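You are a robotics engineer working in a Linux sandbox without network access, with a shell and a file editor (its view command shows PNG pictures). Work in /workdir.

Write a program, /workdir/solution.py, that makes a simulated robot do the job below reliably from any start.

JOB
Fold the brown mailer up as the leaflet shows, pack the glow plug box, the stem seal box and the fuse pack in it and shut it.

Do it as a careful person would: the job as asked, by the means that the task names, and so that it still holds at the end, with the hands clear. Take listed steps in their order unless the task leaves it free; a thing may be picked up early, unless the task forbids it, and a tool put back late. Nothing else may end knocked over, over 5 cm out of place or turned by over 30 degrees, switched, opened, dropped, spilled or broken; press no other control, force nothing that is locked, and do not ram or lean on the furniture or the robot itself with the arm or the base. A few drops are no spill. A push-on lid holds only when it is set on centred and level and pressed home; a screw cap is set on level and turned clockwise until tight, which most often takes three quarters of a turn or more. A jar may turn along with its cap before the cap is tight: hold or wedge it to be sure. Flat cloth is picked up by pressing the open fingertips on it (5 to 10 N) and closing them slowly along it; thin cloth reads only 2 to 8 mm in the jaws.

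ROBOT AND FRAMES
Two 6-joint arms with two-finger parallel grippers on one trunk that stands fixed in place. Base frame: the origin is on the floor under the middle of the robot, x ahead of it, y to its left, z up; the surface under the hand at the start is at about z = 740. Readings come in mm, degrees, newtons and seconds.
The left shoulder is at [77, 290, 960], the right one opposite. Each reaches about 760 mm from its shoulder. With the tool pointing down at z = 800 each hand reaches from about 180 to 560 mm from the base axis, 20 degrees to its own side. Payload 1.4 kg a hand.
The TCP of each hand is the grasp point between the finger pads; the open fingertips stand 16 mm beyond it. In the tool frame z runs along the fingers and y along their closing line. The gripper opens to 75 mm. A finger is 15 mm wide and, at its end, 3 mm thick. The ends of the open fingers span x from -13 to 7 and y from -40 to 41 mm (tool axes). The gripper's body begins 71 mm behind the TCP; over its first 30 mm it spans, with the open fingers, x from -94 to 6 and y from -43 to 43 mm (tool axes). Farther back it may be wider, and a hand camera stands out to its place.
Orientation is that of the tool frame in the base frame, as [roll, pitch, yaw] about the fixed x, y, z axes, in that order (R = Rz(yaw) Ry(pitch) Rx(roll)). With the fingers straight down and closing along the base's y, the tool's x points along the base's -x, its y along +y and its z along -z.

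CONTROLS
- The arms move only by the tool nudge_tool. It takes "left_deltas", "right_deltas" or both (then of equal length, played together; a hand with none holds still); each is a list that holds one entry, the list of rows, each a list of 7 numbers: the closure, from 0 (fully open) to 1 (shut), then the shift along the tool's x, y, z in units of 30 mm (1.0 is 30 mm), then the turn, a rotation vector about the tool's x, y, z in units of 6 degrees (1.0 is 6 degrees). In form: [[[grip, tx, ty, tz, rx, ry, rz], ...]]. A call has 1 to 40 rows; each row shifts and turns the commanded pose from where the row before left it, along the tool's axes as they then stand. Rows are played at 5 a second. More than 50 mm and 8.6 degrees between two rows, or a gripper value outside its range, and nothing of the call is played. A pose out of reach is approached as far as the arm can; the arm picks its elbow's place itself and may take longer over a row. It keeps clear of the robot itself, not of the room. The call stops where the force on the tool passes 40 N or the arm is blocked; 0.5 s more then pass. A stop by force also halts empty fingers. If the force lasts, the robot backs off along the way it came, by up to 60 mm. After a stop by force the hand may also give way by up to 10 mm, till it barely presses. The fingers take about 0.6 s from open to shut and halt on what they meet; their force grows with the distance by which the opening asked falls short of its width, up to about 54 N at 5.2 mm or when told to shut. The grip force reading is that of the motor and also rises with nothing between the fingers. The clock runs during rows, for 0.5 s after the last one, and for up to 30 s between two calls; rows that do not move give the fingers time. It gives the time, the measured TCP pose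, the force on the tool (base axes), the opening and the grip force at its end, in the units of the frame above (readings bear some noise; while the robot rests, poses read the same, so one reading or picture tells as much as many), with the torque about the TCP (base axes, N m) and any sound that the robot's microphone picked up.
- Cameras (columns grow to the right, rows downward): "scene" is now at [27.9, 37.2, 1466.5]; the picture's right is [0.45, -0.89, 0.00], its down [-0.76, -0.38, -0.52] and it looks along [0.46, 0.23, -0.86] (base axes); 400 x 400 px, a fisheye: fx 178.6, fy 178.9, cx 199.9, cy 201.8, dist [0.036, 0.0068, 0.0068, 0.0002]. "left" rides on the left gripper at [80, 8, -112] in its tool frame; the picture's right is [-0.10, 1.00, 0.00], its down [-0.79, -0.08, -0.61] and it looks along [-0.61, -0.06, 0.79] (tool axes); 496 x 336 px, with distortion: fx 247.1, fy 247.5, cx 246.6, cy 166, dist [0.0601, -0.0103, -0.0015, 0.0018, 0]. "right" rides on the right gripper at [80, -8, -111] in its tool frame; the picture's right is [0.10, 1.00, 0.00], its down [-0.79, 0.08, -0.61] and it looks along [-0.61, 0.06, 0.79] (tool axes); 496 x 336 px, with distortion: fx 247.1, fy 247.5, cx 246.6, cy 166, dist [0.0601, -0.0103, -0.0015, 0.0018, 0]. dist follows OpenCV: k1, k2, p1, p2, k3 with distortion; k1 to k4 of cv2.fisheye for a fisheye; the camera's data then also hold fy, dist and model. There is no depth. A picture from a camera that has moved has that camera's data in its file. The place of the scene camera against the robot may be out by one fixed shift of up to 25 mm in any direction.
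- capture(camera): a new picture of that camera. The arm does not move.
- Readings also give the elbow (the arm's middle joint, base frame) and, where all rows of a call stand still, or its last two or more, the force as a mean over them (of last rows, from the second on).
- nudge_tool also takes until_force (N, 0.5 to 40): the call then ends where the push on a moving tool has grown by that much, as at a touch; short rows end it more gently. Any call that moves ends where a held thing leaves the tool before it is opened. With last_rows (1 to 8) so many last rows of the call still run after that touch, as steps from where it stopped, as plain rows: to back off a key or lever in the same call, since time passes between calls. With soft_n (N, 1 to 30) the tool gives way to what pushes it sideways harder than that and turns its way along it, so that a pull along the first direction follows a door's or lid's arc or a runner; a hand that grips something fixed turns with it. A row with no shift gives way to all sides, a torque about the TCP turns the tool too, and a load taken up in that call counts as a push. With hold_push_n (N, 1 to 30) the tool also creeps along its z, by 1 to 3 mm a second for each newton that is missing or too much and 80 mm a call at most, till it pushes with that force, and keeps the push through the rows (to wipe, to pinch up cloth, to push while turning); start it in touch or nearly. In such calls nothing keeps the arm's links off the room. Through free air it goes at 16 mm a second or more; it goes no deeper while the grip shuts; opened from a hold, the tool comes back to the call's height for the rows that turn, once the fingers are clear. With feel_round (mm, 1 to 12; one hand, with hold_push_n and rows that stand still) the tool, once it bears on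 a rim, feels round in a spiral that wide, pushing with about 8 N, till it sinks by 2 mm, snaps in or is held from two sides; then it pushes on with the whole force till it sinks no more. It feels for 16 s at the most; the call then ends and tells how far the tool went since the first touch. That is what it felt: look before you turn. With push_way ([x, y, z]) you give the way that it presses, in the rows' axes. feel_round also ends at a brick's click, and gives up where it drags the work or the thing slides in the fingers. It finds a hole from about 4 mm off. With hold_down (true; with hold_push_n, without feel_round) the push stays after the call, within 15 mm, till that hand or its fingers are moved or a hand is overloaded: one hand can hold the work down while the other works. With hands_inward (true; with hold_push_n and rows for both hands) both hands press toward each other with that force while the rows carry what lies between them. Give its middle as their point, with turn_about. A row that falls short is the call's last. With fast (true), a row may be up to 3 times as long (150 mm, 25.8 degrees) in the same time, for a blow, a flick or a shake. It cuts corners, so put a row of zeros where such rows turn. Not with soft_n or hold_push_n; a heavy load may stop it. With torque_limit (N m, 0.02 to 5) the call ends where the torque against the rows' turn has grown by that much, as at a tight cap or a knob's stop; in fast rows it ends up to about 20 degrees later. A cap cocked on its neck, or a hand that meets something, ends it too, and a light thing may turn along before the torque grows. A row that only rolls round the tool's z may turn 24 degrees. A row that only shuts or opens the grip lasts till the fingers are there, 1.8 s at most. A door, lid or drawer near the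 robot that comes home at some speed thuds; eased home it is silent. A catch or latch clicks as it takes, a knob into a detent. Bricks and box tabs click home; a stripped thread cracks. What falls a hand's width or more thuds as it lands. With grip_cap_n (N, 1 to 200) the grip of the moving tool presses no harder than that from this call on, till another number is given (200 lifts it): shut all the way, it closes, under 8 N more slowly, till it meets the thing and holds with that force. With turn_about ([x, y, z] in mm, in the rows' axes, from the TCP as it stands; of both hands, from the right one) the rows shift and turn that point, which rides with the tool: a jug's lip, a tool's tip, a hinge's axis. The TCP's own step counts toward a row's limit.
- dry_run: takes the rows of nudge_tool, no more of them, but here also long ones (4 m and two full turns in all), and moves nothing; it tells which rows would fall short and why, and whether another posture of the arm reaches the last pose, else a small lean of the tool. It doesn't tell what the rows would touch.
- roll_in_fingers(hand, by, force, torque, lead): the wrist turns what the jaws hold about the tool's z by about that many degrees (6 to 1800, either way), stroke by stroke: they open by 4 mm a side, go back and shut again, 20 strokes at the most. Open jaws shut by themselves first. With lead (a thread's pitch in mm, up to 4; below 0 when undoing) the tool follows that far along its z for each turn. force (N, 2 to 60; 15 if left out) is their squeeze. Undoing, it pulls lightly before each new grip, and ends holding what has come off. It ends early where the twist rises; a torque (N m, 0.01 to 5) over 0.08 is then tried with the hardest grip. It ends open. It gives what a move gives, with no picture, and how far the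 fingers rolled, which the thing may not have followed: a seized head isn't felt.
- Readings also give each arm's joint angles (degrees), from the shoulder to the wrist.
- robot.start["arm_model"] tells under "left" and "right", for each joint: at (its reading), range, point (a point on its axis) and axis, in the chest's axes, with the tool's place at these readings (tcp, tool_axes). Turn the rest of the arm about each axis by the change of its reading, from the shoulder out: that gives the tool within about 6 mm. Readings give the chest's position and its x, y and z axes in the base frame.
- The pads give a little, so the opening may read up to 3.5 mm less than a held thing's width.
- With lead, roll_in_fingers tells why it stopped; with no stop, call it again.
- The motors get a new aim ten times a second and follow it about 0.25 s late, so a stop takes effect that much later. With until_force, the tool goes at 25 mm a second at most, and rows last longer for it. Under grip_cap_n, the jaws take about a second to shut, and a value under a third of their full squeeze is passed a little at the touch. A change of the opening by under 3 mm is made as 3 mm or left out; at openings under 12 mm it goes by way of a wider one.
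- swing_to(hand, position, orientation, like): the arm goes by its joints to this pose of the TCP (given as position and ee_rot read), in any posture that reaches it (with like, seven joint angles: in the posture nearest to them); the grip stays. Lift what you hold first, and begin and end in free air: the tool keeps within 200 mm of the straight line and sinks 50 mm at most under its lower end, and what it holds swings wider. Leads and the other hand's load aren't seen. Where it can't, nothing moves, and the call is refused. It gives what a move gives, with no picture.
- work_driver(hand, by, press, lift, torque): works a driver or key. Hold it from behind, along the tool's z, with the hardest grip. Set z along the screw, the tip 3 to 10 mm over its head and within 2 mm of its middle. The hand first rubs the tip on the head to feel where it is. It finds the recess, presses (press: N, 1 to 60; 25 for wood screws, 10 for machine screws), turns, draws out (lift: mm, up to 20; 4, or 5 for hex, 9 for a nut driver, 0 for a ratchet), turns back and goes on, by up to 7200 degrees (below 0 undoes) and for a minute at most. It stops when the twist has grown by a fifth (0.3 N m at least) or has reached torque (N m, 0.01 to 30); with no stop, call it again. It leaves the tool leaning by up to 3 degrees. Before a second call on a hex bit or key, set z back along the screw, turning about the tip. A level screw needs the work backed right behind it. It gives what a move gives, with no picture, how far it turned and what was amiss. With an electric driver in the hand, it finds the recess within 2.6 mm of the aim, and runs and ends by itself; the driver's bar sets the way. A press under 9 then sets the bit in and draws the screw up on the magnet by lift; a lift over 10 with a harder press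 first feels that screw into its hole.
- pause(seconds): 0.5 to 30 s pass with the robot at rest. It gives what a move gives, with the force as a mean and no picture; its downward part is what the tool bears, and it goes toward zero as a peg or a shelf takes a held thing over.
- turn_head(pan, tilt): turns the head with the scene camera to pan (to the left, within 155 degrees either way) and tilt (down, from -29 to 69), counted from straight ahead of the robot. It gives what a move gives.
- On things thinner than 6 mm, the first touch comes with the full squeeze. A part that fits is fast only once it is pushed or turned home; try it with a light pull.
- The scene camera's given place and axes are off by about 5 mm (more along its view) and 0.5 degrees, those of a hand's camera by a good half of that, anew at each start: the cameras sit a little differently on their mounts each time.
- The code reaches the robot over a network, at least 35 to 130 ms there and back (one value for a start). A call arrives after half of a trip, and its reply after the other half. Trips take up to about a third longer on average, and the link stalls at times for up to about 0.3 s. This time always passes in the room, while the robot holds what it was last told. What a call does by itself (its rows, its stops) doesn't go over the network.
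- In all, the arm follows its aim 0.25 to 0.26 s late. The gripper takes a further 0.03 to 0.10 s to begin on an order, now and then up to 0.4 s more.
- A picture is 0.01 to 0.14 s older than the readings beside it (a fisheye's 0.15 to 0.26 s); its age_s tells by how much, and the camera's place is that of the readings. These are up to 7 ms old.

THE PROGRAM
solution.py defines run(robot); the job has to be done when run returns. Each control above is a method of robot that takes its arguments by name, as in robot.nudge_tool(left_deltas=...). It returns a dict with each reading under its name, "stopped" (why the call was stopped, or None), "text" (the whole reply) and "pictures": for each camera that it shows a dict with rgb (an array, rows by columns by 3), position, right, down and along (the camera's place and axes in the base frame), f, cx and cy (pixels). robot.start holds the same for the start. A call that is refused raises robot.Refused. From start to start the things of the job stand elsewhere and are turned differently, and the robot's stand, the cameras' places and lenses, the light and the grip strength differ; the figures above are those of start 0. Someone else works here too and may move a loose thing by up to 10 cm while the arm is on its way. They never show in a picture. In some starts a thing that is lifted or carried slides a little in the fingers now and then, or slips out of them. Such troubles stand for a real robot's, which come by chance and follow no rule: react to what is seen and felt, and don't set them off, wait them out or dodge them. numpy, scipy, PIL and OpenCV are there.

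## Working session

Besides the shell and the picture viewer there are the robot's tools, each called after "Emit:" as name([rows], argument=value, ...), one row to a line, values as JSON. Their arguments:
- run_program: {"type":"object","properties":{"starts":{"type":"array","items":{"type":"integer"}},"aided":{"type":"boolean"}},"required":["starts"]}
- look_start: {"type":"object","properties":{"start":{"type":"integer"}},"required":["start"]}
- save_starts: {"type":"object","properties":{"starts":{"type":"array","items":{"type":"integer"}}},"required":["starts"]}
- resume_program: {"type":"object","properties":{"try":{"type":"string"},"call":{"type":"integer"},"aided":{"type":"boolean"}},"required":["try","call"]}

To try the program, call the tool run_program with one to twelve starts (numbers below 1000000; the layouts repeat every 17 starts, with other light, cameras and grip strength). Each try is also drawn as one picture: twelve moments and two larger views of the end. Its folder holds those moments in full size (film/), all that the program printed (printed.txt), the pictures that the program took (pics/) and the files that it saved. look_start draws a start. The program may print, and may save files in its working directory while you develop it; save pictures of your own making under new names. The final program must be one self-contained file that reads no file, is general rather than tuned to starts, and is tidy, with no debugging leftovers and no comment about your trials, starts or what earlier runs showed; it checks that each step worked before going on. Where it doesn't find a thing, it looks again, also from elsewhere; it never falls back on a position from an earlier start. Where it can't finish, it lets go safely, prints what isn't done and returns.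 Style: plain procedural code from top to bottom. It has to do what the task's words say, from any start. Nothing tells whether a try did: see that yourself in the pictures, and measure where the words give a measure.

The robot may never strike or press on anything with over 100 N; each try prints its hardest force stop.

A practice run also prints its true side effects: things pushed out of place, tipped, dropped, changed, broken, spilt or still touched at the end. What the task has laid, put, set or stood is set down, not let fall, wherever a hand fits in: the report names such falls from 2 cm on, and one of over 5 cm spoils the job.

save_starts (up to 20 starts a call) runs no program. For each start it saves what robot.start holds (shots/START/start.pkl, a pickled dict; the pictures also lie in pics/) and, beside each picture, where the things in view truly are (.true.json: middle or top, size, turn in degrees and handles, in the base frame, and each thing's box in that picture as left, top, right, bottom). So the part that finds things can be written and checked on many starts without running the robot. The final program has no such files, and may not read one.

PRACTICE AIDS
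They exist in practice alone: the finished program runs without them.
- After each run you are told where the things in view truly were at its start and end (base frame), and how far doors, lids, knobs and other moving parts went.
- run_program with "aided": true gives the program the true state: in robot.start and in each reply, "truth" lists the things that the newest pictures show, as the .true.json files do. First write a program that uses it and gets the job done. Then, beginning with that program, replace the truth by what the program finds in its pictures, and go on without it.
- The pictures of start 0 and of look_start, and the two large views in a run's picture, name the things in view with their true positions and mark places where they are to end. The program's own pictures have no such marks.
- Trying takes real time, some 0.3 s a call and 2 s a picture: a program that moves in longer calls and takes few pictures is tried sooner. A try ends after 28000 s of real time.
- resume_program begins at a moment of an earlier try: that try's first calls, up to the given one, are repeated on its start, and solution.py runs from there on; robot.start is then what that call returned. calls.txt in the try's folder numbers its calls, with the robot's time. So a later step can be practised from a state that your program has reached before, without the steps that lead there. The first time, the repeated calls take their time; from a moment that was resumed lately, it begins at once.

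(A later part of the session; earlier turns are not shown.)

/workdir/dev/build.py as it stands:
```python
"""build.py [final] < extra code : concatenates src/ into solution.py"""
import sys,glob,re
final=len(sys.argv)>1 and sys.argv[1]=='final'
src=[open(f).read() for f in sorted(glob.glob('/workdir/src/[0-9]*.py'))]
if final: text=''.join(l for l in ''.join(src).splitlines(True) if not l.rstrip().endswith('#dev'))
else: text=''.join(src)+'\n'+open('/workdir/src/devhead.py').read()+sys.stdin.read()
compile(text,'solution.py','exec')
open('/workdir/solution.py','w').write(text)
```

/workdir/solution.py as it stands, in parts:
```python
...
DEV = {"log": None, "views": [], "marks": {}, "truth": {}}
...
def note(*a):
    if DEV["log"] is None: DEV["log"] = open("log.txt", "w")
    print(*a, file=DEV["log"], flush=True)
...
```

Emit:
run_program(starts=[578010,867007,1704,1712], aided=false)

```text
start 578010: the program ran to its end; ended at 202 s after 173 calls; force stops 0; side effects: none; picture: runs/081_start578010/film.png
truly, at the start (base frame, mm): brown mailer middle [370.0, -74.0, 741.0], turned 48.0 degrees; glow plug box middle [315.0, 425.0, 748.0], turned 154.0 degrees; brown mailer inside top [367.0, -71.0, 743.0], turned 48.0 degrees; stem seal box middle [257.0, -389.0, 748.0], turned 24.0 degrees; fuse pack middle [392.0, -339.0, 748.0], turned -46.0 degrees; brown mailer left front ear middle [356.0, -234.0, 741.0], turned to -0.0 degrees (shut 90.0, open 0.0); brown mailer left wall top middle [249.0, -208.0, 741.0], turned to 0.0 degrees (shut 90.0, open 0.0); brown mailer left outer wall middle [276.0, -178.0, 741.0], turned to 0.0 degrees (shut 90.0, open 0.0); brown mailer left inner wall middle [223.0, -237.0, 741.0], turned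 to 0.0 degrees (shut 90.0, open 0.0); brown mailer lid middle [226.0, 56.0, 741.0], turned to -0.0 degrees (shut 90.0, open 0.0); brown mailer back wall middle [297.0, -8.0, 741.0], turned to -0.0 degrees (shut 90.0, open 0.0); brown mailer right lid wing middle [306.0, 145.0, 741.0], turned to 0.0 degrees (shut 90.0, open 0.0); brown mailer right back ear middle [384.0, 85.0, 741.0], turned to 0.0 degrees (shut 90.0, open 0.0); brown mailer tuck flap middle [157.0, 119.0, 741.0], turned to -0.0 degrees (shut 90.0, open 0.0); brown mailer front wall middle [442.0, -140.0, 741.0], turned to 0.0 degrees (shut 90.0, open 0.0); brown mailer left back ear middle [213.0, -104.0, 741.0], turned to 0.0 degrees (shut 90.0, open 0.0)
truly, at the end (base frame, mm): brown mailer middle [370.0, -74.0, 741.0], turned 48.0 degrees; glow plug box middle [402.0, 372.0, 748.0], turned 154.0 degrees; brown mailer inside top [367.0, -71.0, 743.0], turned 48.0 degrees; stem seal box middle [341.0, -455.0, 748.0], turned 25.0 degrees; fuse pack middle [380.0, -352.0, 748.0], turned -47.0 degrees; brown mailer left inner wall middle [223.0, -237.0, 741.0], turned to 0.0 degrees (shut 90.0, open 0.0); brown mailer left wall top middle [249.0, -208.0, 741.0], turned to 0.0 degrees (shut 90.0, open 0.0); brown mailer left front ear middle [356.0, -234.0, 741.0], turned to -0.0 degrees (shut 90.0, open 0.0); brown mailer left outer wall middle [276.0, -178.0, 741.0], turned to 0.0 degrees (shut 90.0, open 0.0); brown mailer right lid wing middle [306.0, 145.0, 741.0], turned to 0.0 degrees (shut 90.0, open 0.0); brown mailer tuck flap middle [157.0, 119.0, 741.0], turned to -0.0 degrees (shut 90.0, open 0.0); brown mailer left back ear middle [213.0, -104.0, 741.0], turned to 0.0 degrees (shut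 90.0, open 0.0)
truly, parts that move: brown mailer left front ear turns from 90 (shut) to 0 (open) degrees: -0 at the start, -0 to -0 on the way, -0 at the end; brown mailer left wall top turns from 90 (shut) to 0 (open) degrees: 0 at the start, 0 to 0 on the way, 0 at the end; brown mailer left outer wall turns from 90 (shut) to 0 (open) degrees: 0 at the start, 0 to 0 on the way, 0 at the end; brown mailer left inner wall turns from 90 (shut) to 0 (open) degrees: 0 at the start, 0 to 0 on the way, 0 at the end; brown mailer lid turns from 90 (shut) to 0 (open) degrees: -0 at the start, -0 to -0 on the way, -0 at the end; brown mailer back wall turns from 90 (shut) to 0 (open) degrees: -0 at the start, -0 to -0 on the way, -0 at the end; brown mailer right lid wing turns from 90 (shut) to 0 (open) degrees: 0 at the start, 0 to 0 on the way, 0 at the end; brown mailer right back ear turns from 90 (shut) to 0 (open) degrees: 0 at the start, 0 to 0 on the way, 0 at the end

start 867007: the program ran to its end; ended at 213 s after 173 calls; force stops 0; side effects: none; picture: runs/081_start867007/film.png
truly, at the start (base frame, mm): brown mailer middle [347.0, 171.0, 741.0], turned -99.0 degrees; glow plug box middle [288.0, 499.0, 748.0], turned -134.0 degrees; brown mailer inside top [351.0, 171.0, 743.0], turned -99.0 degrees; stem seal box middle [424.0, -156.0, 748.0], turned 95.0 degrees; fuse pack middle [237.0, -204.0, 748.0], turned -105.0 degrees; brown mailer right wall top middle [317.0, -6.0, 741.0], turned to 0.0 degrees (shut 90.0, open 0.0); brown mailer left outer wall middle [370.0, 309.0, 741.0], turned to 0.0 degrees (shut 90.0, open 0.0); brown mailer right inner wall middle [311.0, -45.0, 741.0], turned to 0.0 degrees (shut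 90.0, open 0.0); brown mailer right outer wall middle [324.0, 33.0, 741.0], turned to -0.0 degrees (shut 90.0, open 0.0); brown mailer left wall top middle [377.0, 349.0, 741.0], turned to 0.0 degrees (shut 90.0, open 0.0); brown mailer left front ear middle [273.0, 313.0, 741.0], turned to -0.0 degrees (shut 90.0, open 0.0); brown mailer right front ear middle [231.0, 61.0, 741.0], turned to -0.0 degrees (shut 90.0, open 0.0); brown mailer left inner wall middle [383.0, 387.0, 741.0], turned to 0.0 degrees (shut 90.0, open 0.0); brown mailer left back ear middle [463.0, 281.0, 741.0], turned to 0.0 degrees (shut 90.0, open 0.0); brown mailer front wall middle [251.0, 187.0, 741.0], turned to 0.0 degrees (shut 90.0, open 0.0); brown mailer right back ear middle [421.0, 29.0, 741.0], turned to 0.0 degrees (shut 90.0, open 0.0)
truly, at the end (base frame, mm): brown mailer middle [347.0, 171.0, 741.0], turned -99.0 degrees; glow plug box middle [341.0, 484.0, 748.0], turned -136.0 degrees; brown mailer inside top [351.0, 171.0, 743.0], turned -99.0 degrees; stem seal box middle [407.0, -266.0, 748.0], turned 95.0 degrees; fuse pack middle [311.0, -290.0, 748.0], turned -106.0 degrees; brown mailer left front ear middle [273.0, 313.0, 741.0], turned to -0.0 degrees (shut 90.0, open 0.0); brown mailer left inner wall middle [383.0, 387.0, 741.0], turned to 0.0 degrees (shut 90.0, open 0.0); brown mailer left outer wall middle [370.0, 309.0, 741.0], turned to 0.0 degrees (shut 90.0, open 0.0); brown mailer front wall middle [251.0, 187.0, 741.0], turned to 0.0 degrees (shut 90.0, open 0.0); brown mailer left back ear middle [463.0, 281.0, 741.0], turned to 0.0 degrees (shut 90.0, open 0.0)
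truly, parts that move: brown mailer right wall top turns from 90 (shut) to 0 (open) degrees: 0 at the start, 0 to 0 on the way, 0 at the end; brown mailer left outer wall turns from 90 (shut) to 0 (open) degrees: 0 at the start, 0 to 0 on the way, 0 at the end; brown mailer right inner wall turns from 90 (shut) to 0 (open) degrees: 0 at the start, 0 to 0 on the way, 0 at the end; brown mailer right outer wall turns from 90 (shut) to 0 (open) degrees: -0 at the start, -0 to -0 on the way, -0 at the end; brown mailer left wall top turns from 90 (shut) to 0 (open) degrees: 0 at the start, 0 to 0 on the way, 0 at the end; brown mailer left front ear turns from 90 (shut) to 0 (open) degrees: -0 at the start, -0 to -0 on the way, -0 at the end; brown mailer right front ear turns from 90 (shut) to 0 (open) degrees: -0 at the start, -0 to -0 on the way, -0 at the end; brown mailer left inner wall turns from 90 (shut) to 0 (open) degrees: 0 at the start, 0 to 0 on the way, 0 at the end

start 1704: the program ran to its end; ended at 227 s after 186 calls; force stops 0; side effects: none; picture: runs/081_start1704/film.png
truly, at the start (base frame, mm): brown mailer middle [512.0, -132.0, 741.0], turned 34.0 degrees; glow plug box middle [556.0, 367.0, 748.0], turned -16.0 degrees; brown mailer inside top [510.0, -128.0, 743.0], turned 34.0 degrees; stem seal box middle [446.0, -417.0, 748.0], turned 22.0 degrees; fuse pack middle [646.0, -327.0, 748.0], turned -59.0 degrees; brown mailer left inner wall middle [331.0, -254.0, 741.0], turned to 0.0 degrees (shut 90.0, open 0.0); brown mailer left lid wing middle [304.0, -37.0, 741.0], turned to 0.0 degrees (shut 90.0, open 0.0); brown mailer left wall top middle [363.0, -232.0, 741.0], turned to 0.0 degrees (shut 90.0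, open 0.0); brown mailer tuck flap middle [351.0, 106.0, 741.0], turned to -0.0 degrees (shut 90.0, open 0.0); brown mailer left outer wall middle [396.0, -210.0, 741.0], turned to -0.0 degrees (shut 90.0, open 0.0); brown mailer lid middle [403.0, 30.0, 741.0], turned to -0.0 degrees (shut 90.0, open 0.0); brown mailer left back ear middle [352.0, -123.0, 741.0], turned to 0.0 degrees (shut 90.0, open 0.0); brown mailer left front ear middle [461.0, -283.0, 741.0], turned to -0.0 degrees (shut 90.0, open 0.0); brown mailer back wall middle [457.0, -50.0, 741.0], turned to -0.0 degrees (shut 90.0, open 0.0); brown mailer right lid wing middle [502.0, 97.0, 741.0], turned to 0.0 degrees (shut 90.0, open 0.0); brown mailer front wall middle [567.0, -213.0, 741.0], turned to 0.0 degrees (shut 90.0, open 0.0)
truly, at the end (base frame, mm): brown mailer middle [512.0, -132.0, 741.0], turned 34.0 degrees; glow plug box middle [461.0, 359.0, 748.0], turned -17.0 degrees; brown mailer inside top [510.0, -128.0, 743.0], turned 34.0 degrees; stem seal box middle [395.0, -432.0, 748.0], turned 23.0 degrees; fuse pack middle [545.0, -354.0, 748.0], turned -58.0 degrees; brown mailer left inner wall middle [331.0, -254.0, 741.0], turned to 0.0 degrees (shut 90.0, open 0.0); brown mailer left wall top middle [363.0, -232.0, 741.0], turned to 0.0 degrees (shut 90.0, open 0.0); brown mailer left front ear middle [461.0, -283.0, 741.0], turned to -0.0 degrees (shut 90.0, open 0.0); brown mailer left outer wall middle [396.0, -210.0, 741.0], turned to -0.0 degrees (shut 90.0, open 0.0); brown mailer left back ear middle [352.0, -123.0, 741.0], turned to 0.0 degrees (shut 90.0, open 0.0)
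truly, parts that move: brown mailer left inner wall turns from 90 (shut) to 0 (open) degrees: 0 at the start, 0 to 0 on the way, 0 at the end; brown mailer left lid wing turns from 90 (shut) to 0 (open) degrees: 0 at the start, 0 to 0 on the way, 0 at the end; brown mailer left wall top turns from 90 (shut) to 0 (open) degrees: 0 at the start, 0 to 0 on the way, 0 at the end; brown mailer tuck flap turns from 90 (shut) to 0 (open) degrees: -0 at the start, -0 to -0 on the way, -0 at the end; brown mailer left outer wall turns from 90 (shut) to 0 (open) degrees: -0 at the start, -0 to -0 on the way, -0 at the end; brown mailer lid turns from 90 (shut) to 0 (open) degrees: -0 at the start, -0 to -0 on the way, -0 at the end; brown mailer left back ear turns from 90 (shut) to 0 (open) degrees: 0 at the start, 0 to 0 on the way, 0 at the end; brown mailer left front ear turns from 90 (shut) to 0 (open) degrees: -0 at the start, -0 to -0 on the way, -0 at the end

start 1712: the program ran to its end; ended at 212 s after 174 calls; force stops 0; side effects: none; picture: runs/081_start1712/film.png
truly, at the start (base frame, mm): brown mailer middle [419.0, 242.0, 741.0], turned -123.0 degrees; glow plug box middle [305.0, 460.0, 748.0], turned -52.0 degrees; brown mailer inside top [422.0, 240.0, 743.0], turned -123.0 degrees; stem seal box middle [427.0, -347.0, 748.0], turned 145.0 degrees; fuse pack middle [437.0, -41.0, 748.0], turned 5.0 degrees; brown mailer right front ear middle [268.0, 188.0, 741.0], turned to -0.0 degrees (shut 90.0, open 0.0); brown mailer front wall middle [337.0, 296.0, 741.0], turned to 0.0 degrees (shut 90.0, open 0.0); brown mailer right outer wall middle [343.0, 125.0, 741.0], turned to 0.0 degrees (shut 90.0, open 0.0); brown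 mailer right wall top middle [321.0, 92.0, 741.0], turned to 0.0 degrees (shut 90.0, open 0.0); brown mailer right inner wall middle [299.0, 59.0, 741.0], turned to 0.0 degrees (shut 90.0, open 0.0); brown mailer right back ear middle [430.0, 83.0, 741.0], turned to 0.0 degrees (shut 90.0, open 0.0); brown mailer back wall middle [501.0, 189.0, 741.0], turned to -0.0 degrees (shut 90.0, open 0.0); brown mailer left front ear middle [408.0, 402.0, 741.0], turned to -0.0 degrees (shut 90.0, open 0.0); brown mailer left outer wall middle [495.0, 360.0, 741.0], turned to 0.0 degrees (shut 90.0, open 0.0); brown mailer left wall top middle [517.0, 393.0, 741.0], turned to 0.0 degrees (shut 90.0, open 0.0); brown mailer left back ear middle [570.0, 296.0, 741.0], turned to 0.0 degrees (shut 90.0, open 0.0)
truly, at the end (base frame, mm): brown mailer middle [419.0, 242.0, 741.0], turned -123.0 degrees; glow plug box middle [320.0, 456.0, 748.0], turned -53.0 degrees; brown mailer inside top [422.0, 240.0, 743.0], turned -123.0 degrees; stem seal box middle [404.0, -338.0, 748.0], turned 146.0 degrees; fuse pack middle [418.0, -152.0, 748.0], turned 6.0 degrees; brown mailer left front ear middle [408.0, 402.0, 741.0], turned to -0.0 degrees (shut 90.0, open 0.0); brown mailer front wall middle [337.0, 296.0, 741.0], turned to 0.0 degrees (shut 90.0, open 0.0); brown mailer left outer wall middle [495.0, 360.0, 741.0], turned to 0.0 degrees (shut 90.0, open 0.0); brown mailer right front ear middle [268.0, 188.0, 741.0], turned to -0.0 degrees (shut 90.0, open 0.0); brown mailer left inner wall middle [539.0, 426.0, 741.0], turned to 0.0 degrees (shut 90.0, open 0.0); brown mailer right outer wall middle [343.0, 125.0, 741.0], turned to 0.0 degrees (shut 90.0, open 0.0)
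truly, parts that move: brown mailer right front ear turns from 90 (shut) to 0 (open) degrees: -0 at the start, -0 to -0 on the way, -0 at the end; brown mailer front wall turns from 90 (shut) to 0 (open) degrees: 0 at the start, 0 to 0 on the way, 0 at the end; brown mailer right outer wall turns from 90 (shut) to 0 (open) degrees: 0 at the start, 0 to 0 on the way, 0 at the end; brown mailer right wall top turns from 90 (shut) to 0 (open) degrees: 0 at the start, 0 to 0 on the way, 0 at the end; brown mailer right inner wall turns from 90 (shut) to 0 (open) degrees: 0 at the start, 0 to 0 on the way, 0 at the end; brown mailer right back ear turns from 90 (shut) to 0 (open) degrees: 0 at the start, 0 to 0 on the way, 0 at the end; brown mailer back wall turns from 90 (shut) to 0 (open) degrees: -0 at the start, -0 to -0 on the way, -0 at the end; brown mailer left front ear turns from 90 (shut) to 0 (open) degrees: -0 at the start, -0 to -0 on the way, -0 at the end
```

```bash
cd /workdir && for r in runs/081_*; do echo "== $r"; grep "^slide \|^RESULT" $r/log.txt | paste - - | sed 's/slide //; s/RESULT [a-z ]*//' ; done; python3 dev/build.py final && python3 dev/lint.py | grep -v shadows; wc -l solution.py
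```

```text
== runs/081_start1704
stem seal box [ 445.1 -417.    23.5] [-46.   38.6   0. ]	[-40.3  36.6   2.5]
fuse pack [ 647.  -325.9  128.5] [-56.4 -20.5   0. ]	[-48.   -9.8  -1. ]
glow plug box [558.7 365.1 169.8] [-60.   0.   0.]	[-49.1  -4.2  -2.5]
stem seal box [ 405.1 -380.4   26. ] [-10.4 -59.1   0. ]	[-11.9 -50.7  -1. ]
fuse pack [ 599.  -335.8  126.2] [-56.4 -20.5   0. ]	[-54.5 -15.8   0.2]
glow plug box [509.7 360.9 167. ] [-60.   0.   0.]	[-46.2  -3.1  -0.8]
== runs/081_start1712
stem seal box [ 423.4 -348.4  150. ] [-30. -52.   0.]	[-28.  -47.6   1. ]
fuse pack [434.  -39.4  11. ] [-10.4 -59.1   0. ]	[-11.4 -57.5   0. ]
glow plug box [302.2 460.1 129.2] [46.  38.6  0. ]	[42.6 38.7  0.2]
stem seal box [ 395.5 -397.   151.5] [10.4 59.1  0. ]	[ 4.5 57.7 -0.8]
fuse pack [422.6 -96.9  11. ] [-10.4 -59.1   0. ]	[ -9.1 -54.6   0. ]
glow plug box [344.3 498.9 129.2] [-30. -52.   0.]	[-27.9 -42.3   0.2]
== runs/081_start578010
stem seal box [ 249.6 -388.1   27. ] [ 56.4 -20.5   0. ]	[ 51.2 -17.4  -1.5]
fuse pack [ 388.3 -338.   141.5] [ 30. -52.   0.]	[ 29.2 -50.2  -2.8]
glow plug box [315.6 425.4 156.8] [ 56.4 -20.5   0. ]	[ 51.9 -17.    1.2]
stem seal box [ 301.3 -405.5   30. ] [ 30. -52.   0.]	[ 33.3 -49.2  -4.5]
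fuse pack [ 417.7 -388.3  139.5] [-46.   38.6   0. ]	[-41.7  36.9   0.8]
glow plug box [367.8 408.6 157. ] [ 46.  -38.6   0. ]	[ 35.5 -34.9   0.2]
== runs/081_start867007
stem seal box [ 420.9 -155.3  100. ] [-10.4 -59.1   0. ]	[ -8.1 -55.    1. ]
fuse pack [ 233.8 -200.3   73.5] [ 46.  -38.6   0. ]	[ 42.9 -37.5   1.2]
glow plug box [287.7 498.1  48.2] [ 10.4 -59.1   0. ]	[ 11.1 -49.2  -0.5]
stem seal box [ 413.2 -209.5  100.2] [-10.4 -59.1   0. ]	[ -8.6 -56.4  -1.5]
fuse pack [ 277.  -237.5   74.5] [ 30. -52.   0.]	[ 33.3 -50.1   0.8]
glow plug box [298.4 448.7  47.2] [46.  38.6  0. ]	[42.4 33.9  0. ]
unused top {'_'}
lines 1873 long []
1873 solution.py
```

```bash
cd /workdir && cp solution.py bak/final_082.py && rm -rf bak/src_082 && cp -r src bak/src_082 && grep -c "note(\|#dev\|truth\|DEV" solution.py; ls runs | sed 's/.*start//' | sort -n | uniq | awk '$1>=900000' | head
```

```text
0
```

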